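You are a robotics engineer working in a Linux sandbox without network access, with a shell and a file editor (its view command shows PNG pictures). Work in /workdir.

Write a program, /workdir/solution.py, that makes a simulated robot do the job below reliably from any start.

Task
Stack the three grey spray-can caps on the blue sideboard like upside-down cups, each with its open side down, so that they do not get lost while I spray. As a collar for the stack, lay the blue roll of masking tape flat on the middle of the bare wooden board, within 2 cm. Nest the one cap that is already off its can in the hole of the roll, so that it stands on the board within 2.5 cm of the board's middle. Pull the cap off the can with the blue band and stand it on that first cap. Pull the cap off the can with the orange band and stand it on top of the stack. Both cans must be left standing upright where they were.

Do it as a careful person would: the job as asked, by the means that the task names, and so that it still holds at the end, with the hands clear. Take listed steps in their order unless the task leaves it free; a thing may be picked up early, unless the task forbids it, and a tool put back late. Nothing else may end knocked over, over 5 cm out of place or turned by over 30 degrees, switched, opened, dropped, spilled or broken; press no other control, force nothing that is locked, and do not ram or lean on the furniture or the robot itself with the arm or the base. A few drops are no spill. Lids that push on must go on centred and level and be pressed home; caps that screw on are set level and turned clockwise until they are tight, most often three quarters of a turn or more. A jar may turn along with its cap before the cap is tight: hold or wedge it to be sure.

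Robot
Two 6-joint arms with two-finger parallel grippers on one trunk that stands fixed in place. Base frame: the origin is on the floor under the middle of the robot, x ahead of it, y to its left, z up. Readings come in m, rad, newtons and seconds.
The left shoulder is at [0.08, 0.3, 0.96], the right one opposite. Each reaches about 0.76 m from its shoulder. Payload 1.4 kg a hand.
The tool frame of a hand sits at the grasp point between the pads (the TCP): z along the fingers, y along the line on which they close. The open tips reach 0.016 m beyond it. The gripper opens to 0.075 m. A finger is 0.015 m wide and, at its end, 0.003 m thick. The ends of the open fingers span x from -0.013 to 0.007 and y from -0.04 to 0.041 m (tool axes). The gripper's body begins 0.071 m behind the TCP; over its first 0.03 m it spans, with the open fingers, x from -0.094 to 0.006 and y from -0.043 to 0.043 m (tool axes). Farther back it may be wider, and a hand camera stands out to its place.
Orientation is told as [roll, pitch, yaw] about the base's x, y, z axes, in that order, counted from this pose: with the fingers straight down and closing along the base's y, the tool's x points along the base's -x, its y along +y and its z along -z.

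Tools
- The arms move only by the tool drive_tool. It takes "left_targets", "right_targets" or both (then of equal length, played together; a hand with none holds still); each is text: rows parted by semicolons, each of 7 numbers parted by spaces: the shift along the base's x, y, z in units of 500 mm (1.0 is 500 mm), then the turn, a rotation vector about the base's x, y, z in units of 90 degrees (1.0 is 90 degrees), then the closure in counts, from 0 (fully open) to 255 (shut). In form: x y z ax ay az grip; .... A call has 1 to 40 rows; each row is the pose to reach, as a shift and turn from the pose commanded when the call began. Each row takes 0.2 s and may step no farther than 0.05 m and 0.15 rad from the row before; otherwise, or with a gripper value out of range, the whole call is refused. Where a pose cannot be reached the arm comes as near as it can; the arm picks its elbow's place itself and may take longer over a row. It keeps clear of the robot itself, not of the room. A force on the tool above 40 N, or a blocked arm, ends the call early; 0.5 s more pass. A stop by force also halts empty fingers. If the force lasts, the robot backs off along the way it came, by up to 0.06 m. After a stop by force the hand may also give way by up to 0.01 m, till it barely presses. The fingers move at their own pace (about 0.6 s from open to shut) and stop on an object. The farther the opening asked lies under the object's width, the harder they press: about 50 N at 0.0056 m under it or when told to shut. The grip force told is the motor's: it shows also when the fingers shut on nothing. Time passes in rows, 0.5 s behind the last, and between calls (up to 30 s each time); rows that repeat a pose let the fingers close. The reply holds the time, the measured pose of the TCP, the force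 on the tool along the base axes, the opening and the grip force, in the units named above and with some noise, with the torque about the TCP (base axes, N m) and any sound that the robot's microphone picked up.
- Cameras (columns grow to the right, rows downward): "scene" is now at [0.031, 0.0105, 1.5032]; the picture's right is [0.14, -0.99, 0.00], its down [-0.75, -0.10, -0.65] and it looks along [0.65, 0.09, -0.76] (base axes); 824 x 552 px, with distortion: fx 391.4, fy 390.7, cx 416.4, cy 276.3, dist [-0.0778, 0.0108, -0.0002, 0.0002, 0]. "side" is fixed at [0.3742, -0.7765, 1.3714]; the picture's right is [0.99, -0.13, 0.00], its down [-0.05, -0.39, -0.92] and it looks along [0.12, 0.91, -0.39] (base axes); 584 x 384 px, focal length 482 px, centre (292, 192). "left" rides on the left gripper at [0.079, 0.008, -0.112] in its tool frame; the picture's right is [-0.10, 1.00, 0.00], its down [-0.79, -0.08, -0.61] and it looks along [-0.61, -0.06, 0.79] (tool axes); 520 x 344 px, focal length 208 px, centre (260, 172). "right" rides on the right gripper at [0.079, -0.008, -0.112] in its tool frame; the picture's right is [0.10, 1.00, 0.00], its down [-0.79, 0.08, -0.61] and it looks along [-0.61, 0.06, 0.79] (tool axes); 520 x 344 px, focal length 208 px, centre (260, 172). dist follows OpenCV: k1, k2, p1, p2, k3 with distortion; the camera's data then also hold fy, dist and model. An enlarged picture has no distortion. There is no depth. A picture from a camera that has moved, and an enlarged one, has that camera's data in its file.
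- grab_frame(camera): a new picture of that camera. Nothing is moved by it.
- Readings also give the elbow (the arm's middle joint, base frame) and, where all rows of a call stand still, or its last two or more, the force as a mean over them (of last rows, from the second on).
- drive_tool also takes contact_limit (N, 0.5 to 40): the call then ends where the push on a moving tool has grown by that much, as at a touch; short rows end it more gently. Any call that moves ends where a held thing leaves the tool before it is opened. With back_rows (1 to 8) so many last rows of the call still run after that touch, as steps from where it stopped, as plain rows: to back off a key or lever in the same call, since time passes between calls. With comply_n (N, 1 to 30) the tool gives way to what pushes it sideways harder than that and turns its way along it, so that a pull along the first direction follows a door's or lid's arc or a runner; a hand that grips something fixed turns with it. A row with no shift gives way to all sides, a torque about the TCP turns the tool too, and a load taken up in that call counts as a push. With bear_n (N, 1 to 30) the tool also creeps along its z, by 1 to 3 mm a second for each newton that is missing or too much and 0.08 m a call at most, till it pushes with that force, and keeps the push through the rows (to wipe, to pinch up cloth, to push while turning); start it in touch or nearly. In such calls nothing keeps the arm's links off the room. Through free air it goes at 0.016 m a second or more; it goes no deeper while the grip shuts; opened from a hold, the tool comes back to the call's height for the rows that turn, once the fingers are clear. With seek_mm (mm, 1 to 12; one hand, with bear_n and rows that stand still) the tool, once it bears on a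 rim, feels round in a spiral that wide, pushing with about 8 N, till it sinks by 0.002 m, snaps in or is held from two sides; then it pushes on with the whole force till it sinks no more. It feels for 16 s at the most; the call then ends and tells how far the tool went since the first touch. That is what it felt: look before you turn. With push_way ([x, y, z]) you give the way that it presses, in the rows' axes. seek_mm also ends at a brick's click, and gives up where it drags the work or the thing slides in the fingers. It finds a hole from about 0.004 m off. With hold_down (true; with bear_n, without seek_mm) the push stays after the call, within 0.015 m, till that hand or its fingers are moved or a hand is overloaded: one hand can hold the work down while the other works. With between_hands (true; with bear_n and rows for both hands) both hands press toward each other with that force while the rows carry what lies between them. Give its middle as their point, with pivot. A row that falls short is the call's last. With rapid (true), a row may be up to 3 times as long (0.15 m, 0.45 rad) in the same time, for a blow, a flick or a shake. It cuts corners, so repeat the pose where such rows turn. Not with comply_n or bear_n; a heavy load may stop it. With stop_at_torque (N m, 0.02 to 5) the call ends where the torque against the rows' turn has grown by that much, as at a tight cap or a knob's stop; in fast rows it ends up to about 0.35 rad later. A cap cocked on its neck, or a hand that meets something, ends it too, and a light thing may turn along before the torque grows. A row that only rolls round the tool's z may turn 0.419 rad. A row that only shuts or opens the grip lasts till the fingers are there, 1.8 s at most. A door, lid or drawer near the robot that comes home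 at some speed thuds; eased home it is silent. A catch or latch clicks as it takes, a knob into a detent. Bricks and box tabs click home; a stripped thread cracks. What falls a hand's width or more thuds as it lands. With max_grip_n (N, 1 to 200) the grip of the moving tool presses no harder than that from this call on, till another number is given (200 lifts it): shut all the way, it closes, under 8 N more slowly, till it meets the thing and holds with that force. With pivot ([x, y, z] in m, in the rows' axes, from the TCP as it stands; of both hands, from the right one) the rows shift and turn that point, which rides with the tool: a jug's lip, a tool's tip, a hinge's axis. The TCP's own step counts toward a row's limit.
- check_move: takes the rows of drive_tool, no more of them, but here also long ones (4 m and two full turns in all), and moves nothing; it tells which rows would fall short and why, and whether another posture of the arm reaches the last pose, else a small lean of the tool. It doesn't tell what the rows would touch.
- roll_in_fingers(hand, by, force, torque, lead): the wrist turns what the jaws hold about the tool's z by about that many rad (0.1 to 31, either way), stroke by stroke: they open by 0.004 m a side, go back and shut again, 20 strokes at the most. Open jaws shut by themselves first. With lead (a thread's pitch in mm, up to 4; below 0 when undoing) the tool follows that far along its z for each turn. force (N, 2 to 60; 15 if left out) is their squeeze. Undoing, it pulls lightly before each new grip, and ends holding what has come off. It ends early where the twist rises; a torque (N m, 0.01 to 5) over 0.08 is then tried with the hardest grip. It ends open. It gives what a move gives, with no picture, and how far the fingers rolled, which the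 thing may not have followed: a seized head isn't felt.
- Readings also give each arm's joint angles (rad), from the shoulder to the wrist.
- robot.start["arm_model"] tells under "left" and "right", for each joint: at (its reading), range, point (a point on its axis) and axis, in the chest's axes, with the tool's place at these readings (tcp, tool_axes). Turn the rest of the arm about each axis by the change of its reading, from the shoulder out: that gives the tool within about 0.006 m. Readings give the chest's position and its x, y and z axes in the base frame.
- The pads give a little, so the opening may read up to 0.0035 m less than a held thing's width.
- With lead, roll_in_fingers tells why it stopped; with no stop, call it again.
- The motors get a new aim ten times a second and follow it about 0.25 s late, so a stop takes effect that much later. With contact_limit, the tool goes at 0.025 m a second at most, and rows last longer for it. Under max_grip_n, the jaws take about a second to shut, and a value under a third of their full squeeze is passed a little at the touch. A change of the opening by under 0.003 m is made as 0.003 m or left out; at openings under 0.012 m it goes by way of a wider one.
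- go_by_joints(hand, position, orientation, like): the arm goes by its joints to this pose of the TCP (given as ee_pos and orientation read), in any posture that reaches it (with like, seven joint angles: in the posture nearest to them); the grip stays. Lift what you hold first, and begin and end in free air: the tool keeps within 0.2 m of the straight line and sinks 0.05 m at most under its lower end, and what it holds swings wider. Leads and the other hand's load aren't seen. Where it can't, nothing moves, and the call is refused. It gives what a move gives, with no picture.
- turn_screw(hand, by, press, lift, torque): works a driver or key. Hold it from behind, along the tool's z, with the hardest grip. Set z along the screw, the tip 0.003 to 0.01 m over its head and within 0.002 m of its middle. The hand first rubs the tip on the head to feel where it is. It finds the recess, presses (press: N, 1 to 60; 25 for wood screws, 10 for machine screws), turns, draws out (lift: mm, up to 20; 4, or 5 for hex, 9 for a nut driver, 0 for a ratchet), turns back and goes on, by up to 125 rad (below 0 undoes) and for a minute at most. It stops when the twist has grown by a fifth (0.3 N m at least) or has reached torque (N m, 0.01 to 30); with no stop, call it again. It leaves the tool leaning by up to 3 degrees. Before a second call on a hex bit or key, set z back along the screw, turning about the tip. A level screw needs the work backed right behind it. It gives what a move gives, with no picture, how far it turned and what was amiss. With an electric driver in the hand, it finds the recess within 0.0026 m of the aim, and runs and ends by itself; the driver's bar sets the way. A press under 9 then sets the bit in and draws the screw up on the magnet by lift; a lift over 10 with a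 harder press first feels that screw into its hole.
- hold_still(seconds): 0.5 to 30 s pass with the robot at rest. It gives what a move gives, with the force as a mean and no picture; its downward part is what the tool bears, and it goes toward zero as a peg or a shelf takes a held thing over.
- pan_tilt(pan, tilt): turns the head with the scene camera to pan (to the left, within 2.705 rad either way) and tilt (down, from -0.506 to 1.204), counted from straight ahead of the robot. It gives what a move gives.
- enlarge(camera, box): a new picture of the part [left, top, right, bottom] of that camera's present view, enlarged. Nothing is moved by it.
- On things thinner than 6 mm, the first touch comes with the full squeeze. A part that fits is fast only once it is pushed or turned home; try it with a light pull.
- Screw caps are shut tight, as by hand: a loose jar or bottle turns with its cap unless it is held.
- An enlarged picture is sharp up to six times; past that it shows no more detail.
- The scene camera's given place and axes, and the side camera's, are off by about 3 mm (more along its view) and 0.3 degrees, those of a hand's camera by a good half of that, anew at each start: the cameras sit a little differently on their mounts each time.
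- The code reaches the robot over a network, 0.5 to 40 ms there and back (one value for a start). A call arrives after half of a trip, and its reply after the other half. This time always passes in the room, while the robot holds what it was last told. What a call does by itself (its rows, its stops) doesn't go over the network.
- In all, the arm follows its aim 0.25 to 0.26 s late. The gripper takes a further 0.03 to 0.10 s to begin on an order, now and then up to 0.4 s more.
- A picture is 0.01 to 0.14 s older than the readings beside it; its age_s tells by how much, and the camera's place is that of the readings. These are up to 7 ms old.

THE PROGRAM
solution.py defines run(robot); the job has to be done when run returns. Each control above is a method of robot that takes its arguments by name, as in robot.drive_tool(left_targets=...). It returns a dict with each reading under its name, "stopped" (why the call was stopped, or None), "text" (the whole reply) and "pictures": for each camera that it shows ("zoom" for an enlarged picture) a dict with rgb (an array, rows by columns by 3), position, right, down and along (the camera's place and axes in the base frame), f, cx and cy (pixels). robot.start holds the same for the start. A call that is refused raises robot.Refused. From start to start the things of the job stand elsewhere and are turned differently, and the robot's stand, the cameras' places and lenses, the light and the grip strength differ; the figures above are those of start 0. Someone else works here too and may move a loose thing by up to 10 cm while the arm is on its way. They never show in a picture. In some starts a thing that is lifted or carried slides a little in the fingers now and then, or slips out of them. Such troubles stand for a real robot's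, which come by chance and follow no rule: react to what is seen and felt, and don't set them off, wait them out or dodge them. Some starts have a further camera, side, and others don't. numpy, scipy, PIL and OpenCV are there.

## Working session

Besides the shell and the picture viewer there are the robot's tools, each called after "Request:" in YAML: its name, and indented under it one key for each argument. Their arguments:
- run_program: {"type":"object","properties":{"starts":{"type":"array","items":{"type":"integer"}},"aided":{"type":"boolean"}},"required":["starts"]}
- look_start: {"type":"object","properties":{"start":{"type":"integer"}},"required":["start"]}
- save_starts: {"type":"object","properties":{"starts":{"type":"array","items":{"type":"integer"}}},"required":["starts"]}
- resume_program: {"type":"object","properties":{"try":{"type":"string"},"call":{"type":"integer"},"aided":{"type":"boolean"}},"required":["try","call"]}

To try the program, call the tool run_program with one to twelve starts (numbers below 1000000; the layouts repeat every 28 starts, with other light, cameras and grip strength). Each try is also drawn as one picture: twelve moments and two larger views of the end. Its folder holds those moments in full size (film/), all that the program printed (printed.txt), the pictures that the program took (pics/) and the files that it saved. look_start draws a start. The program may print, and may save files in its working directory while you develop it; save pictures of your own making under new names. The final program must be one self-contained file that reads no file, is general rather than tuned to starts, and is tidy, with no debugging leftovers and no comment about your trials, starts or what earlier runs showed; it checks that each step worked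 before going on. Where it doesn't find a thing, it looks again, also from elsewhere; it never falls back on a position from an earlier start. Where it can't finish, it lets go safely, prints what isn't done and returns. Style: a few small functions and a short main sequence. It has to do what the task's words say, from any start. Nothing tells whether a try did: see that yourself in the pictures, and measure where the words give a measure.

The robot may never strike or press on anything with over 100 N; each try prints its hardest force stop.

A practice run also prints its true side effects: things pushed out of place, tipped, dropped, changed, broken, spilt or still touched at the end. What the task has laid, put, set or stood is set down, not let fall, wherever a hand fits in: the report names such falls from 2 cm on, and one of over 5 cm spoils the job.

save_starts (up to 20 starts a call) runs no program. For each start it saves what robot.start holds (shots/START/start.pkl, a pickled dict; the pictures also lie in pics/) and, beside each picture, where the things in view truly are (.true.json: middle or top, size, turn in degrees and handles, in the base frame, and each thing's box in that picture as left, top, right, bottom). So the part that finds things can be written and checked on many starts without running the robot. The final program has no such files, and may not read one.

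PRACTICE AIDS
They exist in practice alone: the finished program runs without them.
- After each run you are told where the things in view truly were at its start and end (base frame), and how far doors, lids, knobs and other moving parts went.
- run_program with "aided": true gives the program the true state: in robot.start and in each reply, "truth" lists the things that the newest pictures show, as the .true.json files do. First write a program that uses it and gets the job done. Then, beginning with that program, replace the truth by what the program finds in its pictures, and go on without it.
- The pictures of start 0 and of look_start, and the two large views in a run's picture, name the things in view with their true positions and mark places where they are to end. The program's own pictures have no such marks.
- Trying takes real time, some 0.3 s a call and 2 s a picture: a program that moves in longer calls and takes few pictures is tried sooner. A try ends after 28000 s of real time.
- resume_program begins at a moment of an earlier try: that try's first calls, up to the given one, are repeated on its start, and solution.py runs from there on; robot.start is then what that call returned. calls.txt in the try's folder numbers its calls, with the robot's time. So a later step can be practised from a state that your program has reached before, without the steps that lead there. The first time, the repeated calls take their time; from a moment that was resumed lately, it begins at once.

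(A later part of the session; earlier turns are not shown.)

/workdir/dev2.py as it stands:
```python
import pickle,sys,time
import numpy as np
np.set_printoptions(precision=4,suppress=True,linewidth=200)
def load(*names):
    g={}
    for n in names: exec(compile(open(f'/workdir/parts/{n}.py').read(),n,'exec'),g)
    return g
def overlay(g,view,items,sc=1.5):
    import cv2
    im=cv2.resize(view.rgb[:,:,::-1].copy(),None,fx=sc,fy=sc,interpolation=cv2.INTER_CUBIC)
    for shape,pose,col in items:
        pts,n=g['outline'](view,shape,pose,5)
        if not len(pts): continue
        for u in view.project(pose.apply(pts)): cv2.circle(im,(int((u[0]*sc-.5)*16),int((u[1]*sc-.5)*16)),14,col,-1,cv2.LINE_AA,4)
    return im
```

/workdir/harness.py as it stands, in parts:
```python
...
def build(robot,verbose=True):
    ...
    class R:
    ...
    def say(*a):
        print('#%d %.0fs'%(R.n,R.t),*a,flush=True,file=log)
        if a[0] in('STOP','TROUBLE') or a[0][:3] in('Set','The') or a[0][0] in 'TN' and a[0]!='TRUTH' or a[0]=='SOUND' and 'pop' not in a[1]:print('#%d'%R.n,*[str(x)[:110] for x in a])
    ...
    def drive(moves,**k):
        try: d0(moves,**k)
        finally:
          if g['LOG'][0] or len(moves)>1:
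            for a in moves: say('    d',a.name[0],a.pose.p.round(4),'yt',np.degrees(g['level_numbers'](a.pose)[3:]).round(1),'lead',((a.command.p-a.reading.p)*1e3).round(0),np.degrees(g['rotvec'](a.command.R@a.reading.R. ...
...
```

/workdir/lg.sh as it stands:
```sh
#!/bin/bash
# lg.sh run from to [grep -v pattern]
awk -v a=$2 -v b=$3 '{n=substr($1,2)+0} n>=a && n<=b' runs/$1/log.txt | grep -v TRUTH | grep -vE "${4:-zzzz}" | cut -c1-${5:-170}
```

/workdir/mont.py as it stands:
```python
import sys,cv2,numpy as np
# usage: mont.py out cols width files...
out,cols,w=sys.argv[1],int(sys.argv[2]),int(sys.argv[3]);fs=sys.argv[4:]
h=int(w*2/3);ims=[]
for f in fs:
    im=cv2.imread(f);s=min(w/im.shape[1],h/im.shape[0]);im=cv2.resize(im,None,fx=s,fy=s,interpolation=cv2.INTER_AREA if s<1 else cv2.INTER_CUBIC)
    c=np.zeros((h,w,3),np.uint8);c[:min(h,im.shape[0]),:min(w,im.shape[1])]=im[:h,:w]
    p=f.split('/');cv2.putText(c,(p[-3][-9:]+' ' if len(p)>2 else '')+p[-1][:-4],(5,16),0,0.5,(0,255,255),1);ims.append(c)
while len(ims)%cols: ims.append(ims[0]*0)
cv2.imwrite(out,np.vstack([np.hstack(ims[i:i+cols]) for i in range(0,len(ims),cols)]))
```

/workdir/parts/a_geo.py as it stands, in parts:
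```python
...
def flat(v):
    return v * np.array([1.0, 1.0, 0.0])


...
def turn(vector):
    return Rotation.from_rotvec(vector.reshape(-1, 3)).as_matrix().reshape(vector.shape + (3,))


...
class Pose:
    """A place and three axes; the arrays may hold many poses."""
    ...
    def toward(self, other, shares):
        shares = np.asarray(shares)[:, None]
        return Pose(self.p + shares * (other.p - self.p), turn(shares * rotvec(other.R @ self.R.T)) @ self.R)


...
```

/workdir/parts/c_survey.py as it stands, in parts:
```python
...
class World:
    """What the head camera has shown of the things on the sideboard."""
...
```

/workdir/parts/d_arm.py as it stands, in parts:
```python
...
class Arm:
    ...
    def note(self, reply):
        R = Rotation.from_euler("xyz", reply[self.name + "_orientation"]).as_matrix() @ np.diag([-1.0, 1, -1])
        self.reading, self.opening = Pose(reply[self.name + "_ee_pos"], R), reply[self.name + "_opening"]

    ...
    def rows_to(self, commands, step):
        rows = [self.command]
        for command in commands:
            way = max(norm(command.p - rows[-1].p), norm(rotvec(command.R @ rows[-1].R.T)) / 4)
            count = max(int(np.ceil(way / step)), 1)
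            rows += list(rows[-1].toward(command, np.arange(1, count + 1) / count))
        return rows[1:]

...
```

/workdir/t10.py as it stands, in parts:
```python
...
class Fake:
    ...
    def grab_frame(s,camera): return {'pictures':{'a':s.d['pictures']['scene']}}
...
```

```bash
cd /workdir && cat > solution.py <<'EOF'
import sys; sys.path.insert(0,'/workdir')
import harness, numpy as np
def run(robot):
    g,robot=harness.build(robot)
    globals().update({k:v for k,v in g.items() if k not in('run','__builtins__')})
    w=World(robot);holder,puller=Arm(robot,w,'left'),Arm(robot,w,'right');holder.other,puller.other=puller,holder
    holder.width=puller.width=0
    holder.command=holder.reading+np.array([2,-1,-1])*1e-3;puller.command=puller.reading+np.array([2,1,-4])*1e-3
    starts = {arm: arm.pose for arm in (holder, puller)}
    def parted():
        return holder.miss(starts[holder])[0][2] - puller.miss(starts[puller])[0][2] > 0.022
    def strained(arm, by):
        miss, twist = arm.miss(starts[arm])
        by = 0.5 * flat(miss) + (by + min(miss[2], 0) * (arm is holder)) * UP
        return [Pose(arm.command.p + by, turn(0.7 * twist) @ arm.command.R)]
    for _ in range(30):
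        if not parted() and puller.command.p[2] - puller.reading.p[2] < 0.062:
            drive({holder: strained(holder, -0.0045), puller: strained(puller, 0.007)})
    for s in (1.4,1.8,2.2,2.6,3.0):
        if parted():break
        say('Tug',s)
        up=np.linspace(1,s,5)[1:]
        sh=np.r_[up,s,up[::-1][1:],1]
        drive({arm:list(arm.reading.toward(arm.command,sh)) for arm in (holder,puller)})
    say('Tugs over',parted())
    drive({holder:holder.rows_to([starts[holder]],0.015),puller:puller.rows_to([starts[puller]+0.07*UP],0.015)})
    robot.grab_frame(camera='scene')
    for d in (0,0.02):
        r=robot.go_by_joints(hand='right',position=list(puller.reading.p+d*UP),orientation=RR.last['right_orientation'] if d==0 and 0 else list(Rotation.from_matrix(puller.reading.R@np.diag([-1.,1,-1])).as_euler('xyz')))
        say('Tgo',(np.array(r['right_ee_pos'])-puller.reading.p)*1e3,r['time']);print(r['text'][:600]);puller.note(r)
EOF
```

```text
(no output)
```

Request:
resume_program:
  try: "029_start14"
  call: 245
  aided: true

```text
start 14: the program ran to its end; ended at 303 s after 16 calls; force stops 0; side effects: spray paint was pushed out of place; spray paint is still touched; spray paint/cap is still touched; picture: runs/030_start14/film.png
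truly, at the start (base frame, m): masking tape middle [0.45, 0.189, 0.812], turned -93.0 degrees; bare sample board middle [0.646, 0.048, 0.809], turned -88.0 degrees; lid middle [0.46, 0.046, 0.826], turned 90.0 degrees; spray can middle [0.511, 0.325, 0.889], turned -45.0 degrees; lid middle [0.511, 0.325, 0.973], turned -45.0 degrees; spray can middle [0.498, -0.071, 0.889], turned 170.0 degrees; lid middle [0.498, -0.071, 0.973], turned 170.0 degrees; hand vacuum power button middle [0.556, -0.392, 0.952], slid to -0.0 (shut 0.0, open 0.002); hand vacuum middle [0.57, -0.471, 0.876], turned 100.0 degrees; dial middle [0.47, 0.526, 0.848], turned to 0.0 degrees (shut 0.0, open 355.0); kitchen timer middle [0.47, 0.526, 0.817], turned 90.0 degrees; top sideboard drawer middle [0.524, -0.1, 0.63], slid to 0.0 (shut 0.0, open 0.308); kitchen scale middle [0.66, 0.476, 0.809], turned 90.0 degrees
truly, at the end (base frame, m): masking tape middle [0.652, 0.042, 0.83], turned -107.0 degrees; bare sample board middle [0.646, 0.048, 0.809], turned -88.0 degrees; lid middle [0.651, 0.043, 0.844], turned 99.0 degrees; spray can middle [0.451, 0.124, 0.89], turned -100.0 degrees; lid middle [0.451, 0.123, 1.071], turned -98.0 degrees; spray can middle [0.498, -0.071, 0.889], turned 170.0 degrees; lid middle [0.498, -0.071, 0.973], turned 170.0 degrees; top sideboard drawer middle [0.524, -0.1, 0.63], slid to 0.0 (shut 0.0, open 0.308); dial middle [0.47, 0.526, 0.848], turned to 0.0 degrees (shut 0.0, open 355.0); kitchen timer middle [0.47, 0.526, 0.817], turned 90.0 degrees; kitchen scale middle [0.66, 0.476, 0.809], turned 90.0 degrees
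truly, parts that move: hand vacuum power button slides from 0 (shut) to 2 (open) mm: -0 at the start, -0 to -0 on the way, -0 at the end; dial turns from 0 (shut) to 355 (open) degrees: 0 at the start, 0 to 0 on the way, 0 at the end; top sideboard drawer slides from 0 (shut) to 308 (open) mm: 0 at the start, 0 to 0 on the way, 0 at the end; kitchen scale tare button slides from 0 (shut) to 2 (open) mm: -0 at the start, -0 to -0 on the way, -0 at the end
#10 Tug 1.4
#11 Tug 1.8
#12 Tugs over True
#15 Tgo [ 0.5  0.  -1.3] 302.2
#16 Tgo [-0.3 -0.9 24.6] 303.1
```

```bash
cd /workdir && ./lg.sh 030_start14 8 99 "fit" 170; cat runs/030_start14/printed.txt | tail -22 | cut -c1-250
```

```text
#8 294s     T ('spray ', [0.454, 0.123, 0.89], 1) ('lid', [0.453, 0.123, 0.974], 1)
#8 294s     d l [0.4514 0.1199 0.9114] yt [-82.3  83.7] lead [  3.   5. -34.] [3.6 1.2 3.8] F [-1.3, -1.4, 12.2] 0.0649
#8 294s     d r [0.4485 0.1198 1.003 ] yt [81. 56.] lead [-4.  9. 49.] [ 7.1 -1.5  2.2] F [-4.4, 1.0, -8.3] 0.0653
#9 295s     d l [0.4516 0.1199 0.9111] yt [-82.3  83.9] lead [  3.   7. -38.] [4.3 1.5 4.5] F [0.1, 0.4, 14.5] 0.0649
#9 295s     d r [0.4485 0.1196 1.0035] yt [81. 56.] lead [-4. 11. 55.] [ 8.  -1.7  2.6] F [2.4, 4.3, -8.0] 0.0653
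#10 295s     d l [0.4516 0.1191 0.911 ] yt [-82.3  83.8] lead [  3.   8. -43.] [4.8 1.9 5.1] F [-2.5, 0.1, 12.6] 0.0649
#10 295s     d r [0.4485 0.1194 1.0035] yt [81. 56.] lead [-5. 12. 62.] [ 8.9 -1.9  2.9] F [-3.6, -2.9, -10.3] 0.0653
#10 295s Tug 1.4
#11 298s     T ('spray ', [0.455, 0.123, 0.89], 1) ('lid', [0.453, 0.122, 0.973], 1)
#11 298s     d l [0.4522 0.1195 0.9107] yt [-82.3  84.1] lead [  2.   8. -42.] [5.  2.2 5.2] F [0.7, -2.8, 13.5] 0.0649
#11 298s     d r [0.4489 0.1187 1.0035] yt [80.9 56. ] lead [-6. 13. 62.] [ 8.9 -2.1  2.9] F [-0.2, 1.6, -7.6] 0.0653
#11 298s Tug 1.8
#12 300s     T ('spray ', [0.453, 0.122, 0.89], 2) ('lid', [0.449, 0.137, 1.05], 8)
#12 300s SOUND heard: pop
#12 300s     d l [0.4505 0.1187 0.911 ] yt [-82.9  84.3] lead [  4.   9. -43.] [5.1 3.4 5.9] F [-2.3, 0.8, 13.0] 0.0649
#12 300s     d r [0.4415 0.131  1.076 ] yt [83.8 66. ] lead [  2.   1. -10.] [-0.9  0.5  0.2] F [-2.8, -2.3, -0.1] 0.0653
#12 300s Tugs over True
#13 301s     T ('spray ', [0.451, 0.124, 0.89], 2) ('lid', [0.451, 0.123, 1.048], 1)
#13 301s     d l [0.4488 0.1205 0.9142] yt [-82.2  83.1] lead [3. 2. 0.] [0.6 0.9 1.3] F [2.5, -1.6, -2.6] 0.0649
#13 301s     d r [0.4442 0.1203 1.0746] yt [81.5 58.4] lead [ 2.  2. -5.] [-0.4 -0.1  0.2] F [-6.0, -4.4, -3.4] 0.0653
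#15 302s     T ('lid', [0.451, 0.123, 1.046], 1)
#15 302s Tgo [ 0.5  0.  -1.3] 302.2
#15 302s time: 302.2
#16 303s     T ('lid', [0.451, 0.123, 1.071], 2)
#16 303s Tgo [-0.3 -0.9 24.6] 303.1
#16 303s time: 303.1
#10 Tug 1.4
#11 Tug 1.8
#12 Tugs over True
#15 Tgo [ 0.5  0.  -1.3] 302.2
#16 Tgo [-0.3 -0.9 24.6] 303.1
```

```bash
cd /workdir && ./lg.sh 029_start15 272 400 "fit.*scene|    d |  T |route" 170 | tail -70
```

```text
#272 343s   grip r (0.075,) -> 0.0749 0.0
#273 346s > park left
#273 346s > park right
#282 354s SURVEY board [0.6826 0.0986] tape [0.687  0.0973 0.818 ] stack [array([0.6866, 0.0994, 0.818 ])] loose [array([ 0.46  , -0.0005,  0.8   ])] {'orange': (array([ 
#282 354s > move_can blue
#282 354s > shut_on right
#284 368s   fit BARE_CAN hand [0.4833 0.2086 0.8046] d [-6.9  2.2  4.6] tilt 0.0 q 0.73
#284 368s   corr r [ 4. -7.  3.] [ 0.  0. -0.]
#287 371s   settle r [0.464 0.176 0.915] yt [50. 84.] calls 3 miss [ 0.1  1.2 -0.4] lead [-1. -1. -5.] slack 67
#288 371s   fit BARE_CAN hand [0.489  0.2053 0.8027] d [-1.1 -1.1  2.7] tilt 0.0 q 0.74
#297 378s   settle r [0.464 0.176 0.915] yt [50. 84.] calls 9 miss [ 0.   0.3 -1.4] lead [-0. -1. -6.] slack 67
#298 378s   fit BARE_CAN hand [0.4909 0.2069 0.8008] d [0.8 0.5 0.8] tilt 0.0 q 0.66
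#300 380s   settle r [0.49  0.206 0.91 ] yt [50. 84.] calls 2 miss [-0.7  1.   0.4] lead [ 1.  0. -7.] slack 78
#301 380s   fit BARE_CAN hand [0.4864 0.2048 0.7863] d [ -3.8  -1.6 -13.7] tilt 0.0 q 0.68
#303 382s   settle r [0.49  0.206 0.91 ] yt [50. 84.] calls 2 miss [-0.2  0.1 -1.2] lead [-1. -1. -9.] slack 73
#304 382s   fit BARE_CAN hand [0.4896 0.2065 0.7893] d [ -0.6   0.1 -10.7] tilt 0.0 q 0.66
#309 386s Setback: the right arm is held up.
#309 386s > let_go right
#310 387s   grip r (0.075,) -> 0.0749 0.1
#311 390s > park left
#311 390s > park right
#320 400s SURVEY board [0.6839 0.0978] tape [0.6884 0.0966 0.818 ] stack [array([0.688 , 0.0988, 0.818 ])] loose [array([ 0.4611, -0.0013,  0.8   ])] {'orange': (array([ 
#320 400s > move_can blue
#320 400s > shut_on right
#322 413s   fit BARE_CAN hand [0.4835 0.2089 0.8052] d [-7.5  3.8  5.2] tilt 0.0 q 0.74
#322 413s   corr r [ 5. -8.  3.] [ 0.  0. -0.]
#324 415s   settle r [0.465 0.175 0.915] yt [50. 84.] calls 2 miss [ 0.3  0.5 -1. ] lead [-1.  1. -5.] slack 67
#325 415s   fit BARE_CAN hand [0.4892 0.2041 0.8015] d [-1.7 -1.   1.5] tilt 0.0 q 0.77
#330 419s   settle r [0.465 0.175 0.915] yt [50. 84.] calls 5 miss [-0.2 -0.8 -0.6] lead [ 2.  2. 11.] slack 67
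#331 419s   fit BARE_CAN hand [0.4918 0.2048 0.8012] d [ 0.8 -0.4  1.2] tilt 0.0 q 0.70
#334 423s   settle r [0.491 0.205 0.91 ] yt [50. 84.] calls 3 miss [-0.   0.  -0.6] lead [  0.  -2. -10.] slack 78
#335 423s   fit BARE_CAN hand [0.4882 0.2028 0.7995] d [-2.8 -2.4 -0.5] tilt 0.0 q 0.68
#347 432s   settle r [0.491 0.205 0.91 ] yt [50. 84.] calls 12 miss [ 0.8  0.7 -1.2] lead [ 0. -1.  5.] slack 76
#348 432s   fit BARE_CAN hand [0.4916 0.2047 0.799 ] d [ 0.7 -0.5 -1. ] tilt 0.0 q 0.60
#349 434s   grip r (0, 200) -> 0.0654 49.9
#350 434s   fit BARE_CAN hand [0.489  0.2068 0.7975] d [-1.9  1.6 -2.5] tilt 1.0 q 0.85
#350 434s > carry_can right blue
#354 439s STOP stopped in row 2 (right hand): the held thing left the tool; the commanded pose is now the measured one
#354 439s Setback: stopped in row 2 (right hand): the held thing left the tool; the commanded pose is now the measured one.
#354 439s > let_go right
#355 440s   grip r (0.075,) -> 0.0749 0.1
#356 443s > park left
#356 443s > park right
#365 453s SURVEY board [0.6817 0.0996] tape [0.6861 0.0982 0.818 ] stack [array([0.6857, 0.1003, 0.818 ])] loose [array([0.4592, 0.0005, 0.8   ])] {'orange': (array([ 0.6
#365 453s > move_can blue
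#365 453s > shut_on left
#367 465s   fit BARE_CAN hand [0.4766 0.2008 0.7998] d [-11.8  -4.6  -0.2] tilt 0.0 q 0.73
#367 465s   corr l [-2.  1. 13.] [ 0.  0. -0.]
#374 471s   settle l [0.45  0.193 0.915] yt [18. 82.] calls 7 miss [-0.2 -0.4 -0.7] lead [-4. -0. -2.] slack 41
#375 471s   fit BARE_CAN hand [0.4882 0.207  0.7984] d [-0.2  1.6 -1.6] tilt 0.0 q 0.72
#376 472s   settle l [0.45  0.193 0.915] yt [18. 82.] calls 1 miss [-0.4 -0.3  0.3] lead [-3.  0. -2.] slack 40
#377 472s   fit BARE_CAN hand [0.4887 0.2065 0.7993] d [ 0.2  1.1 -0.7] tilt 0.0 q 0.72
#379 475s   settle l [0.488 0.205 0.91 ] yt [18. 82.] calls 2 miss [ 0.6 -0.5  0.1] lead [-0. -1.  0.] slack 39
#380 475s   fit BARE_CAN hand [0.4882 0.2068 0.7881] d [ -0.2   1.4 -11.9] tilt 0.0 q 0.68
#382 476s   settle l [0.488 0.205 0.91 ] yt [18. 82.] calls 2 miss [ 0.4 -0.9  0.3] lead [-3.  1. -4.] slack 33
#383 476s   fit BARE_CAN hand [0.4899 0.2042 0.8023] d [ 1.5 -1.2  2.3] tilt 0.0 q 0.76
#388 480s   settle l [0.488 0.205 0.91 ] yt [18. 82.] calls 5 miss [-0.4 -0.5  0.2] lead [ 1. -0.  5.] slack 35
#389 480s   fit BARE_CAN hand [0.4888 0.205  0.8008] d [ 0.4 -0.4  0.8] tilt 0.0 q 0.76
#390 482s   grip l (0, 200) -> 0.065 50.5
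#391 482s   fit BARE_CAN hand [0.4856 0.2067 0.8069] d [-2.9  1.2  6.9] tilt 1.0 q 0.79
#391 482s > carry_can left blue
#394 485s   settle l [0.488 0.206 0.932] yt [17. 81.] calls 3 miss [ 0.4 -0.6 -0.9] lead [ 8. -4. 36.] slack 49
#395 485s   fit BARE_CAN hand [0.4843 0.2072 0.8273] d [ 0.4 -0.3  6.1] tilt 0.3 q 0.80
#397 488s   fit BARE_CAN hand [0.5073 0.1856 0.864 ] d [8.2 7.7 4.5] tilt 3.8 q 0.44
#397 488s Setback: the left hand does not see what it holds.
#397 488s > stand_can left
```

```bash
cd /workdir && python mont.py /tmp/m.png 3 520 runs/029_start15/fits/284_* runs/029_start15/fits/301_* runs/029_start15/fits/397_* runs/029_start16/fits/478_* | head; ls runs/029_start16/fits/478_*; ./lg.sh 029_start15 140 252 "fit.*scene|    d |settle" 150 | grep -vE "T \('lid'[^(]*$" | awk '!/  T /||++n%4==0' | head -70
```

```text
runs/029_start16/fits/478_179.jpg
runs/029_start16/fits/478_180.jpg
runs/029_start16/fits/478_181.jpg
#145 191s SURVEY board [0.6826 0.0986] tape [0.687  0.0973 0.818 ] stack [array([0.6866, 0.0994, 0.818 ])] loose [] {'orange': (array([ 0.603, -0.124]
#145 191s > uncap blue
#145 191s > plan_pull left right
#145 191s > shut_on left
#145 191s   route l [0.43  0.242 0.93 ] [-51.  82.] n 21 cost 0.0 0.0 0.0 cpu 1.7
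#147 212s   fit CAN hand [0.4737 0.1824 0.8069] d [-3.8 -1.2  6.9] tilt 0.0 q 0.47
#147 212s   fit CAN hand [0.4759 0.1875 0.8058] d [ 2.2  5.1 -1.1] tilt 2.1 q 0.87
#147 212s   corr l [7. 4. 2.] [ 0. -0. -0.]
#152 216s   fit CAN hand [0.4763 0.1888 0.7936] d [-1.2  5.1 -6.4] tilt 0.0 q 0.50
#152 216s   fit CAN hand [0.4725 0.1979 0.7915] d [-3.8  9.1 -2. ] tilt 3.6 q 0.69
#155 218s   fit CAN hand [0.478  0.1832 0.7998] d [ 0.5 -0.4 -0.2] tilt 0.0 q 0.50
#155 218s   fit CAN hand [0.4744 0.1923 0.7976] d [-3.6  9.1 -2.2] tilt 3.5 q 0.69
#158 221s   fit CAN hand [0.4809 0.1788 0.792 ] d [ 3.4 -4.9 -8. ] tilt 0.0 q 0.47
#158 221s   fit CAN hand [0.4843 0.1758 0.7885] d [ 3.4 -3.  -3.5] tilt 4.0 q 0.68
#160 222s   fit CAN hand [0.4774 0.1862 0.7994] d [-0.1  2.5 -0.6] tilt 0.0 q 0.46
#160 222s   fit CAN hand [0.4775 0.19   0.7947] d [ 0.1  3.9 -4.7] tilt 2.0 q 0.90
#163 224s   fit CAN hand [0.4789 0.1834 0.8069] d [ 1.4 -0.3  6.9] tilt 0.0 q 0.47
#163 224s   fit CAN hand [0.4805 0.1824 0.8027] d [ 1.6 -1.  -4.2] tilt 3.4 q 0.74
#164 226s   grip l (0, 200) -> 0.0643 49.4
#165 226s   fit CAN hand [0.4826 0.1698 0.7983] d [  5.1 -13.9  -1.7] tilt 1.8 q 0.86
#165 226s > carry_can left blue
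#169 229s   fit CAN hand [0.4824 0.1695 0.8199] d [-0.  -0.8 -1.1] tilt 0.2 q 0.86
#169 229s   route l [0.463 0.016 0.93 ] [-80.  82.] n 10 cost 0.1 0.1 0.0 cpu 1.7
#170 235s     T ('spray ', [0.473, 0.024, 0.921], 2) ('lid', [0.474, 0.027, 1.005], 2)
#171 235s   fit CAN hand [ 0.4614 -0.0027  0.8562] d [-0.4  0.6 21.7] tilt 0.1 q 0.83
#171 235s > stand_can left
#176 239s     T ('spray ', [0.469, 0.024, 0.907], 3) ('lid', [0.473, 0.025, 0.99], 3)
#180 242s     T ('spray ', [0.472, 0.023, 0.9], 2) ('lid', [0.474, 0.024, 0.983], 2)
#184 245s     T ('spray ', [0.47, 0.023, 0.89], 2) ('lid', [0.472, 0.025, 0.974], 2)
#191 250s   down l calls 20 miss [ 0.4 -0.6  0.9] lead [ 3. -2. -0.] F [-2.1, 2.2, 1.2]
#191 250s > shut_on right
#191 250s   route r [ 0.466 -0.075  0.998] [95. 54.] n 28 cost 0.0 0.0 0.0 cpu 1.3
#193 258s   fit CAN_TOP hand [0.4659 0.0186 0.7968] d [ 5.8 20.4 -3.2] tilt 0.0 q 0.86
#193 258s   corr r [  9.   7. -18.] [ 0.  0. -0.]
#196 260s   fit CAN_TOP hand [0.4616 0.001  0.8006] d [1.5 2.8 0.6] tilt 0.0 q 0.91
#198 261s   fit CAN_TOP hand [ 0.4597 -0.0017  0.8003] d [-0.4  0.   0.3] tilt 0.0 q 0.89
#200 263s   fit CAN_TOP hand [ 0.4603 -0.0017  0.8017] d [0.3 0.1 1.7] tilt 0.0 q 0.78
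#201 264s   grip r (0, 200) -> 0.0653 49.2
#201 264s > pull_apart left right
#202 265s     T ('spray ', [0.471, 0.022, 0.89], 1) ('lid', [0.472, 0.023, 0.973], 1)
#209 270s     T ('spray ', [0.472, 0.02, 0.891], 2)
#218 277s     T ('spray ', [0.472, 0.019, 0.893], 2) ('lid', [0.472, 0.022, 0.977], 2)
#220 278s SOUND heard: pop
#222 280s   fit held hand [ 0.4591 -0.0038  1.0108] d [ 0.3 -1.4  0.5] tilt 3.4 q 0.89
#222 280s   route r [ 0.46  -0.132  1.06 ] [23. 54.] n 16 cost 1.0 1.0 0.0 cpu 1.3
#223 285s > carry_can left blue
#225 287s     T ('spray ', [0.473, 0.022, 0.9], 5)
#228 288s   fit BARE_CAN hand [ 0.4608 -0.0021  0.824 ] d [-4.2  2.2  1.4] tilt 2.2 q 0.88
#228 288s   route l [0.475 0.202 0.93 ] [-51.  84.] n 12 cost 0.1 0.1 0.0 cpu 1.7
#230 296s   fit BARE_CAN hand [0.4767 0.1827 0.849 ] d [ 0.1 -0.5 19.7] tilt 1.7 q 0.94
#230 296s > stand_can left
#231 296s     T ('spray ', [0.477, 0.203, 0.917], 2)
#236 300s     T ('spray ', [0.479, 0.205, 0.905], 3)
#240 303s     T ('spray ', [0.482, 0.205, 0.897], 2)
#244 306s     T ('spray ', [0.481, 0.205, 0.89], 1)
#250 310s   down l calls 20 miss [ 1.9 -0.1 -1.2] lead [ 0. -2. -0.] F [-0.6, 0.1, -0.7]
#250 310s > let_go left
#251 311s     T ('spray ', [0.482, 0.204, 0.889], 0)
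#251 311s   grip l (0.075,) -> 0.075 0.1
#252 314s > park left
#252 314s   route l [0.3  0.42 1.08] [27. 60.] n 20 cost 0.1 0.1 0.0 cpu 1.1
```

View /tmp/m.png

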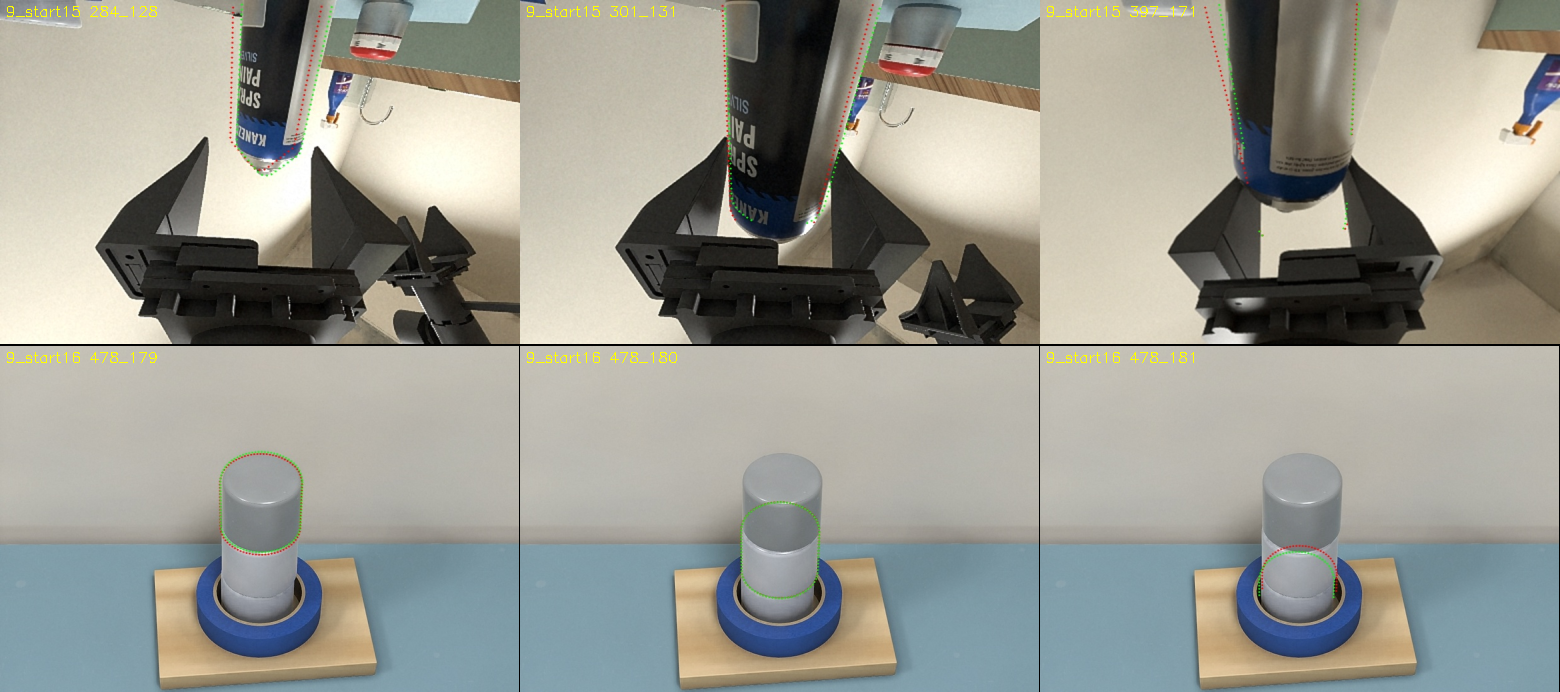

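```bash
cd /workdir && python mont.py /tmp/m.png 3 560 runs/029_start15/fits/147_* runs/029_start15/fits/160_* runs/029_start15/fits/163_* runs/029_start15/fits/165_*; cat t19.py; cat dev2.py; ls runs/029_start15/pics | head -5
```

```text
import re,glob,ast,collections
rows=collections.defaultdict(list)
for f in sorted(glob.glob('runs/02[45]_*/log.txt')):
    L=open(f).read().split('\n');lv=0
    for i,l in enumerate(L):
        if '> let_go' in l and any('> stack_cap' in m for m in L[max(0,i-150):i][::-1][:next((k for k,m in enumerate(L[max(0,i-150):i][::-1]) if '> let_go' in m or 'TROUBLE' in m or 'put_aside' in m),150)]): lv+=1
        if 'fit TAPE scene' in l and float(l.split()[-1])>.55:
            n=L[i+1].split()[0];q=[(round(float(re.search(r'\[ ?(\S+) +(\S+) +([\d.]+) *\]',m).group(3)),2),float(m.split()[-1])) for m in L[i+1:i+4] if m.split()[0]==n and 'CAP scene' in m]
            rows[lv].append((f.split('/')[1][4:].replace('start',''),[x[1] for x in q]))
for lv in rows: print(lv,' '.join('%s:%s'%(a,'/'.join('%d'%(100*x) for x in q)) for a,q in rows[lv]))
import pickle,sys,time
import numpy as np
np.set_printoptions(precision=4,suppress=True,linewidth=200)
def load(*names):
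    g={}
    for n in names: exec(compile(open(f'/workdir/parts/{n}.py').read(),n,'exec'),g)
    return g
def overlay(g,view,items,sc=1.5):
    import cv2
    im=cv2.resize(view.rgb[:,:,::-1].copy(),None,fx=sc,fy=sc,interpolation=cv2.INTER_CUBIC)
    for shape,pose,col in items:
        pts,n=g['outline'](view,shape,pose,5)
        if not len(pts): continue
        for u in view.project(pose.apply(pts)): cv2.circle(im,(int((u[0]*sc-.5)*16),int((u[1]*sc-.5)*16)),14,col,-1,cv2.LINE_AA,4)
    return im
000_left.json
000_left.png
000_right.json
000_right.png
000_scene.json
```

View /tmp/m.png

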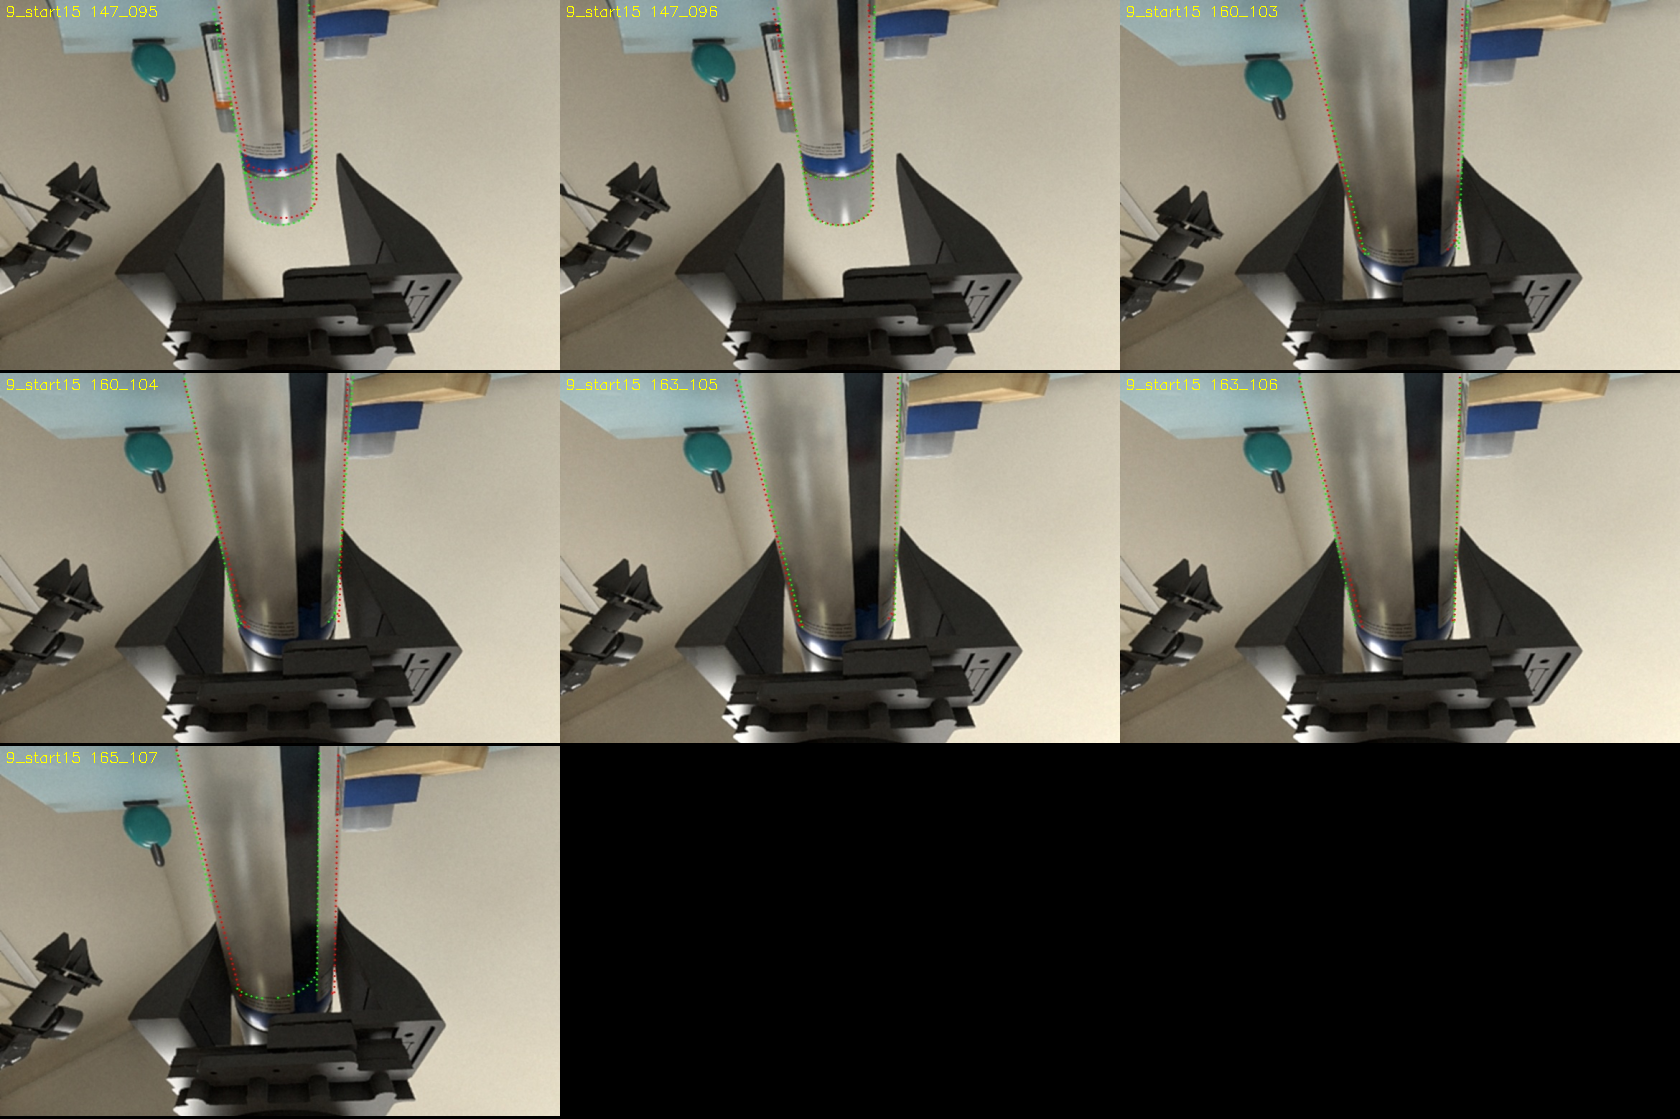

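```bash
cd /workdir && ./lg.sh 029_start9 196 216 "fit.*scene|    d |route" 170 | head -30; echo ....;  ./lg.sh 029_start9 396 404 "fit.*scene|    d " 170; echo ....; ./lg.sh 029_start9 530 550 "fit.*scene|    d " 170 | tail -22; echo ....; ./lg.sh 029_start9 636 655 "fit.*scene|    d " 170 | tail -22
```

```text
#196 234s     T ('spray ', [0.527, 0.206, 0.892], 5) ('lid', [0.534, 0.205, 0.975], 5)
#197 235s     T ('spray ', [0.533, 0.205, 0.903], 3) ('lid', [0.537, 0.204, 0.986], 3)
#198 236s     T ('spray ', [0.536, 0.206, 0.913], 1) ('lid', [0.537, 0.205, 0.997], 1)
#199 236s     T ('spray ', [0.536, 0.206, 0.915], 0) ('lid', [0.536, 0.205, 0.999], 0)
#200 237s     T ('spray ', [0.534, 0.206, 0.917], 1) ('lid', [0.533, 0.206, 1.0], 1)
#201 238s     T ('spray ', [0.535, 0.205, 0.889], 0) ('lid', [0.535, 0.205, 0.973], 0)
#202 239s     T ('spray ', [0.536, 0.205, 0.889], 0) ('lid', [0.537, 0.205, 0.973], 0)
#203 240s     T ('spray ', [0.536, 0.205, 0.89], 1) ('lid', [0.537, 0.205, 0.973], 1)
#204 241s     T ('spray ', [0.537, 0.205, 0.89], 1) ('lid', [0.538, 0.205, 0.973], 1)
#205 242s     T ('spray ', [0.539, 0.205, 0.89], 2) ('lid', [0.542, 0.205, 0.974], 2)
#205 242s Setback: the left arm is held up.
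#205 242s > stand_can left
#206 243s     T ('spray ', [0.544, 0.204, 0.892], 5) ('lid', [0.551, 0.204, 0.975], 5)
#207 244s     T ('spray ', [0.546, 0.205, 0.892], 6) ('lid', [0.555, 0.203, 0.975], 6)
#207 244s STOP stopped in row 1 (left hand): the arm was blocked; the commanded pose is now the measured one
#207 244s Setback: stopped in row 1 (left hand): the arm was blocked; the commanded pose is now the measured one.
#207 244s > stand_can left
#208 245s     T ('spray ', [0.549, 0.204, 0.893], 8) ('lid', [0.56, 0.203, 0.976], 8)
#209 246s     T ('spray ', [0.55, 0.204, 0.893], 8) ('lid', [0.562, 0.203, 0.976], 8)
#210 247s     T ('spray ', [0.551, 0.204, 0.893], 9) ('lid', [0.565, 0.202, 0.976], 9)
#211 247s     T ('spray ', [0.551, 0.205, 0.893], 9) ('lid', [0.565, 0.203, 0.976], 9)
#212 248s     T ('spray ', [0.552, 0.205, 0.894], 10) ('lid', [0.567, 0.203, 0.976], 10)
#214 250s     T ('spray ', [0.553, 0.205, 0.894], 10)
#215 250s     T ('spray ', [0.55, 0.205, 0.893], 9) ('lid', [0.563, 0.204, 0.976], 9)
#215 250s   down l calls 8 miss [-1.2 -1.8 50.3] lead [-3.  2. -3.] F [4.6, 0.4, 0.3]
#215 250s > let_go left
#216 252s     T ('spray ', [0.535, 0.205, 0.89], 1) ('lid', [0.535, 0.204, 0.973], 1)
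#216 252s   grip l (0.075,) -> 0.075 0.1
....
#396 452s   fit CAN hand [ 0.4481 -0.2289  0.8009] d [ 0.1 -0.1  0.9] tilt 0.0 q 0.90
#397 453s   grip r (0, 200) -> 0.0652 49.9
#398 453s   fit CAN hand [ 0.4479 -0.2312  0.8001] d [-0.  -2.3  0.1] tilt 0.7 q 0.92
#398 453s > carry_can right orange
#399 454s     T ('spray ', [0.44, -0.229, 0.891], 4) ('lid', [0.446, -0.23, 0.975], 4)
#400 455s     T ('spray ', [0.444, -0.229, 0.901], 3) ('lid', [0.448, -0.23, 0.984], 3)
#401 455s     T ('spray ', [0.449, -0.229, 0.909], 1) ('lid', [0.451, -0.23, 0.992], 1)
#401 455s   settle r [ 0.448 -0.229  0.933] yt [45. 82.] calls 3 miss [ 0.4  0.  -2.2] lead [13. -1. 32.] slack 48
#402 455s   fit CAN hand [ 0.4461 -0.2301  0.82  ] d [-0.1  0.5  0.1] tilt 0.1 q 0.89
#402 455s   route r [0.446 0.    0.937] [80. 82.] n 15 cost 0.2 0.2 0.0 cpu 1.1
#403 463s     T ('spray ', [0.464, -0.022, 0.892], 5) ('lid', [0.457, -0.019, 0.975], 5)
#403 463s Setback: the right arm did not get there.
#403 463s > stand_can right
#404 464s     T ('spray ', [0.468, -0.02, 0.891], 4) ('lid', [0.465, -0.014, 0.975], 4)
....
#534 608s     T ('lid', [0.631, -0.057, 0.972], 0)
#535 609s     T ('lid', [0.632, -0.058, 0.968], 1)
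#535 609s   settle l [ 0.63  -0.051  0.978] yt [-52.  60.] calls 2 miss [-0.5 -1.8  0. ] lead [ 1. -1. -1.] slack 7
#536 609s   fit held hand [ 0.6313 -0.056   0.9418] d [-0.  -0.1 -0.6] tilt 0.1 q 0.93
#537 609s     T ('lid', [0.632, -0.058, 0.967], 1)
#537 609s   fit pile hand [ 0.6323 -0.0532  0.8685] d [ 0.3  0.7 -0.7] tilt 0.6 q 0.91
#538 610s     T ('lid', [0.632, -0.056, 0.844], 0) ('lid', [0.634, -0.056, 0.895], 0) ('lid', [0.633, -0.058, 0.946], 0)
#539 610s     T ('lid', [0.628, -0.056, 0.948], 1)
#540 611s     T ('lid', [0.63, -0.056, 0.965], 1)
#541 612s     T ('lid', [0.632, -0.057, 0.959], 1)
#542 613s     T ('lid', [0.63, -0.056, 0.947], 0)
#543 614s     T ('lid', [0.632, -0.056, 0.962], 1)
#544 614s     T ('lid', [0.631, -0.055, 0.955], 1)
#546 616s     T ('lid', [0.632, -0.056, 0.968], 2)
#547 616s     T ('lid', [0.632, -0.056, 0.952], 1)
#548 617s     T ('lid', [0.631, -0.055, 0.95], 0)
#549 618s     T ('lid', [0.632, -0.056, 0.97], 2)
#549 618s Setback: the left arm does not get there.
#549 618s > park right
#550 619s     T ('lid', [0.631, -0.055, 1.004], 2)
#550 619s > put_aside left
#550 619s   route l [0.442 0.001 0.871] [-13.  60.] n 15 cost 19.9 19.9 0.0 cpu 1.3
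....
#638 702s     T ('lid', [0.633, -0.055, 0.957], 0)
#639 703s     T ('lid', [0.635, -0.054, 0.964], 1)
#640 703s     T ('lid', [0.634, -0.054, 0.957], 1)
#640 703s   settle r [ 0.634 -0.057  0.979] yt [28. 54.] calls 6 miss [-0.3 -0.6  0.1] lead [ 1. -0.  9.] slack 29
#641 703s   fit held hand [ 0.6389 -0.0544  0.9324] d [ 1.8  1.  -0.1] tilt 2.3 q 0.90
#642 703s   fit pile hand [ 0.6396 -0.0549  0.87  ] d [ 2.3 -0.   0.8] tilt 1.2 q 0.90
#643 705s     T ('lid', [0.64, -0.053, 0.976], 1)
#644 706s     T ('lid', [0.638, -0.056, 0.955], 3)
#645 706s     T ('lid', [0.637, -0.057, 0.956], 3)
#646 707s     T ('lid', [0.638, -0.055, 0.96], 3)
#648 709s     T ('lid', [0.636, -0.056, 0.953], 3)
#649 710s     T ('lid', [0.637, -0.055, 0.961], 3)
#650 710s     T ('lid', [0.638, -0.054, 0.959], 3)
#651 711s     T ('lid', [0.637, -0.054, 0.955], 3)
#653 712s     T ('lid', [0.635, -0.055, 0.955], 4)
#654 713s     T ('lid', [0.638, -0.054, 0.967], 3)
#654 713s Setback: the right arm does not get there.
#654 713s > park left
#655 714s     T ('lid', [0.643, -0.051, 0.998], 2)
#655 714s SHORT right hand out of reach, approached as far as the arm can: row 3 (row 3: the arm is stretched; short by 0.01 m and 0.0 rad)
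#655 714s > put_aside right
#655 714s   route r [ 0.442 -0.001  0.882] [13. 51.] n 15 cost 22.4 22.4 0.0 cpu 1.6
```

```bash
cd /workdir && ./lg.sh 029_start15 662 685 "fit.*scene|    d " 150 | tail -22; echo ....5;  ./lg.sh 029_start5 480 512 "fit.*scene|    d " 150 | tail -24; echo; ./lg.sh 029_start5 565 578 "fit.*scene|    d " 150 | tail -12; echo; ./lg.sh 029_start5 40 57 "fit.*scene|    d " 150 | tail -22
```

```text
#667 779s     T ('lid', [0.695, 0.105, 0.973], 0)
#669 780s     T ('lid', [0.692, 0.105, 0.953], 1)
#670 781s     T ('lid', [0.693, 0.105, 0.96], 1)
#670 781s   settle l [0.678 0.1   0.972] yt [-3. 58.] calls 5 miss [-0.5 -0.   0.9] lead [-1. -3. -3.] slack 26
#671 781s   fit held hand [0.688  0.0994 0.9336] d [ 0.2 -0.   0.3] tilt 0.1 q 0.85
#672 781s   fit pile hand [0.6881 0.0985 0.8681] d [-0.  -0.8 -1.1] tilt 0.4 q 0.99
#673 782s     T ('lid', [0.693, 0.104, 0.96], 1)
#674 783s     T ('lid', [0.693, 0.103, 0.954], 1)
#676 785s     T ('lid', [0.693, 0.102, 0.963], 0)
#677 785s     T ('lid', [0.693, 0.102, 0.957], 1)
#678 786s     T ('lid', [0.692, 0.103, 0.951], 1)
#679 787s     T ('lid', [0.691, 0.104, 0.951], 2)
#680 788s     T ('lid', [0.695, 0.102, 0.98], 1)
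#681 789s     T ('lid', [0.693, 0.103, 0.947], 1)
#682 789s     T ('lid', [0.691, 0.104, 0.948], 2)
#683 790s     T ('lid', [0.694, 0.102, 0.974], 0)
#684 791s     T ('lid', [0.693, 0.103, 0.895], 1)
#684 791s Setback: the left arm does not get there.
#684 791s > park right
#685 792s     T ('lid', [0.691, 0.103, 0.982], 0)
#685 792s > put_aside left
#685 792s   route l [0.447 0.003 0.875] [-12.  57.] n 15 cost 0.3 0.3 0.0 cpu 2.1
....5
#498 570s   fit held hand [ 0.7294 -0.0764  0.8843] d [-0.   0.1  0. ] tilt 0.3 q 0.88
#499 570s   fit pile hand [ 0.7379 -0.0764  0.8188] d [ 3.4 -0.5  0.8] tilt 0.0 q 0.81
#500 571s SHORT right hand out of reach, approached as far as the arm can: row 1 (row 1: the arm is stretched; short by 0.011 m and 0.017 rad)
#501 572s SHORT right hand out of reach, approached as far as the arm can: row 1 (row 1: the arm is stretched; short by 0.006 m and 0.017 rad)
#502 572s     T ('lid', [0.741, -0.074, 0.844], 0) ('lid', [0.731, -0.075, 0.903], 0)
#502 572s SHORT right hand out of reach, approached as far as the arm can: row 1 (row 1: the arm is stretched; short by 0.007 m and 0.017 rad)
#503 573s     T ('lid', [0.731, -0.075, 0.904], 0)
#503 573s SHORT right hand out of reach, approached as far as the arm can: row 1 (row 1: the arm is stretched; short by 0.006 m and 0.0 rad)
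#504 574s SHORT right hand out of reach, approached as far as the arm can: row 1 (row 1: the arm is stretched; short by 0.007 m and 0.0 rad)
#505 575s SHORT right hand out of reach, approached as far as the arm can: row 1 (row 1: the arm is stretched; short by 0.008 m and 0.0 rad)
#506 575s SHORT right hand out of reach, approached as far as the arm can: row 1 (row 1: the arm is stretched; short by 0.008 m and 0.0 rad)
#507 576s SHORT right hand out of reach, approached as far as the arm can: row 1 (row 1: the arm is stretched; short by 0.007 m and 0.0 rad)
#508 577s SHORT right hand out of reach, approached as far as the arm can: row 1 (row 1: the arm is stretched; short by 0.008 m and 0.0 rad)
#509 578s     T ('lid', [0.729, -0.076, 0.901], 0)
#509 578s SHORT right hand out of reach, approached as far as the arm can: row 1 (row 1: the arm is stretched; short by 0.007 m and 0.0 rad)
#510 578s     T ('lid', [0.729, -0.076, 0.904], 0)
#510 578s SHORT right hand out of reach, approached as far as the arm can: row 1 (row 1: the arm is stretched; short by 0.007 m and 0.0 rad)
#511 579s SHORT right hand out of reach, approached as far as the arm can: row 1 (row 1: the arm is stretched; short by 0.008 m and 0.0 rad)
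#511 579s Setback: the right arm does not get there.
#511 579s > park left
#512 580s     T ('lid', [0.728, -0.076, 0.906], 0)
#512 580s SHORT right hand out of reach, approached as far as the arm can: row 2 (row 2: the arm is stretched; short by 0.011 m and 0.0 rad)
#512 580s > put_aside right
#512 580s   route r [ 0.445 -0.001  0.884] [38. 60.] n 34 cost 40.6 40.6 0.0 cpu 1.4

#574 662s   fit held hand [0.4464 0.0015 0.8338] d [-0.1 -0.1 -0.2] tilt 0.1 q 0.94
#574 662s > stack_cap right
#574 662s   route r [ 0.681 -0.096  0.947] [18. 67.] n 12 cost 0.0 0.0 0.0 cpu 1.8
#575 667s     T ('lid', [0.688, -0.09, 0.962], 4)
#576 667s   fit held hand [ 0.6866 -0.0921  0.935 ] d [0.6 0.  0.4] tilt 0.7 q 0.97
#577 667s   fit pile hand [ 0.7397 -0.0778  0.8159] d [ 0.4 -2.8 -2.1] tilt 0.2 q 0.00
#577 667s   fit pile hand [ 0.7391 -0.0781  0.8161] d [-0.6 -0.4  0.3] tilt 0.2 q 0.00
#577 667s Setback: the right hand does not see the thing where it was.
#577 667s > park left
#578 669s     T ('lid', [0.689, -0.091, 0.977], 3)
#578 669s > put_aside right
#578 669s   route r [ 0.443 -0.003  0.877] [63. 66.] n 16 cost 0.0 0.0 0.0 cpu 1.4

#43 71s SURVEY board [ 0.73   -0.0733] tape [0.4435 0.1484 0.8   ] stack [] loose [array([ 0.5015, -0.03  ,  0.8   ])] {'orange': (array([ 0.5253, -0.
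#43 71s > lay_tape
#43 71s > move_can orange
#43 71s > shut_on left
#43 71s   route l [ 0.468 -0.115  0.93 ] [-40.  84.] n 29 cost 0.0 0.0 0.0 cpu 1.6
#45 86s   fit CAN hand [ 0.5527 -0.1825  0.8183] d [ 27.4 -19.2  18.3] tilt 0.0 q 0.73
#45 86s Setback: the left hand does not see the thing where it was.
#45 86s > park left
#45 86s   route l [0.3  0.42 1.08] [27. 60.] n 29 cost 0.0 0.0 0.0 cpu 1.7
#46 95s > park right
#54 96s SURVEY board [ 0.7293 -0.0739] tape [0.4428 0.1477 0.8   ] stack [] loose [array([ 0.5007, -0.0306,  0.8   ])] {'orange': (array([ 0.5245, -0.
#54 96s > lay_tape
#54 96s > move_can orange
#54 96s > shut_on left
#54 96s   route l [ 0.467 -0.116  0.93 ] [-40.  84.] n 29 cost 0.0 0.0 0.0 cpu 1.7
#56 111s   fit CAN hand [ 0.552  -0.1843  0.8298] d [ 27.5 -20.6  29.8] tilt 0.0 q 0.75
#56 111s Setback: the left hand does not see the thing where it was.
#56 111s > park left
#56 111s   route l [0.3  0.42 1.08] [27. 60.] n 29 cost 0.0 0.0 0.0 cpu 1.8
#57 120s > park right
```

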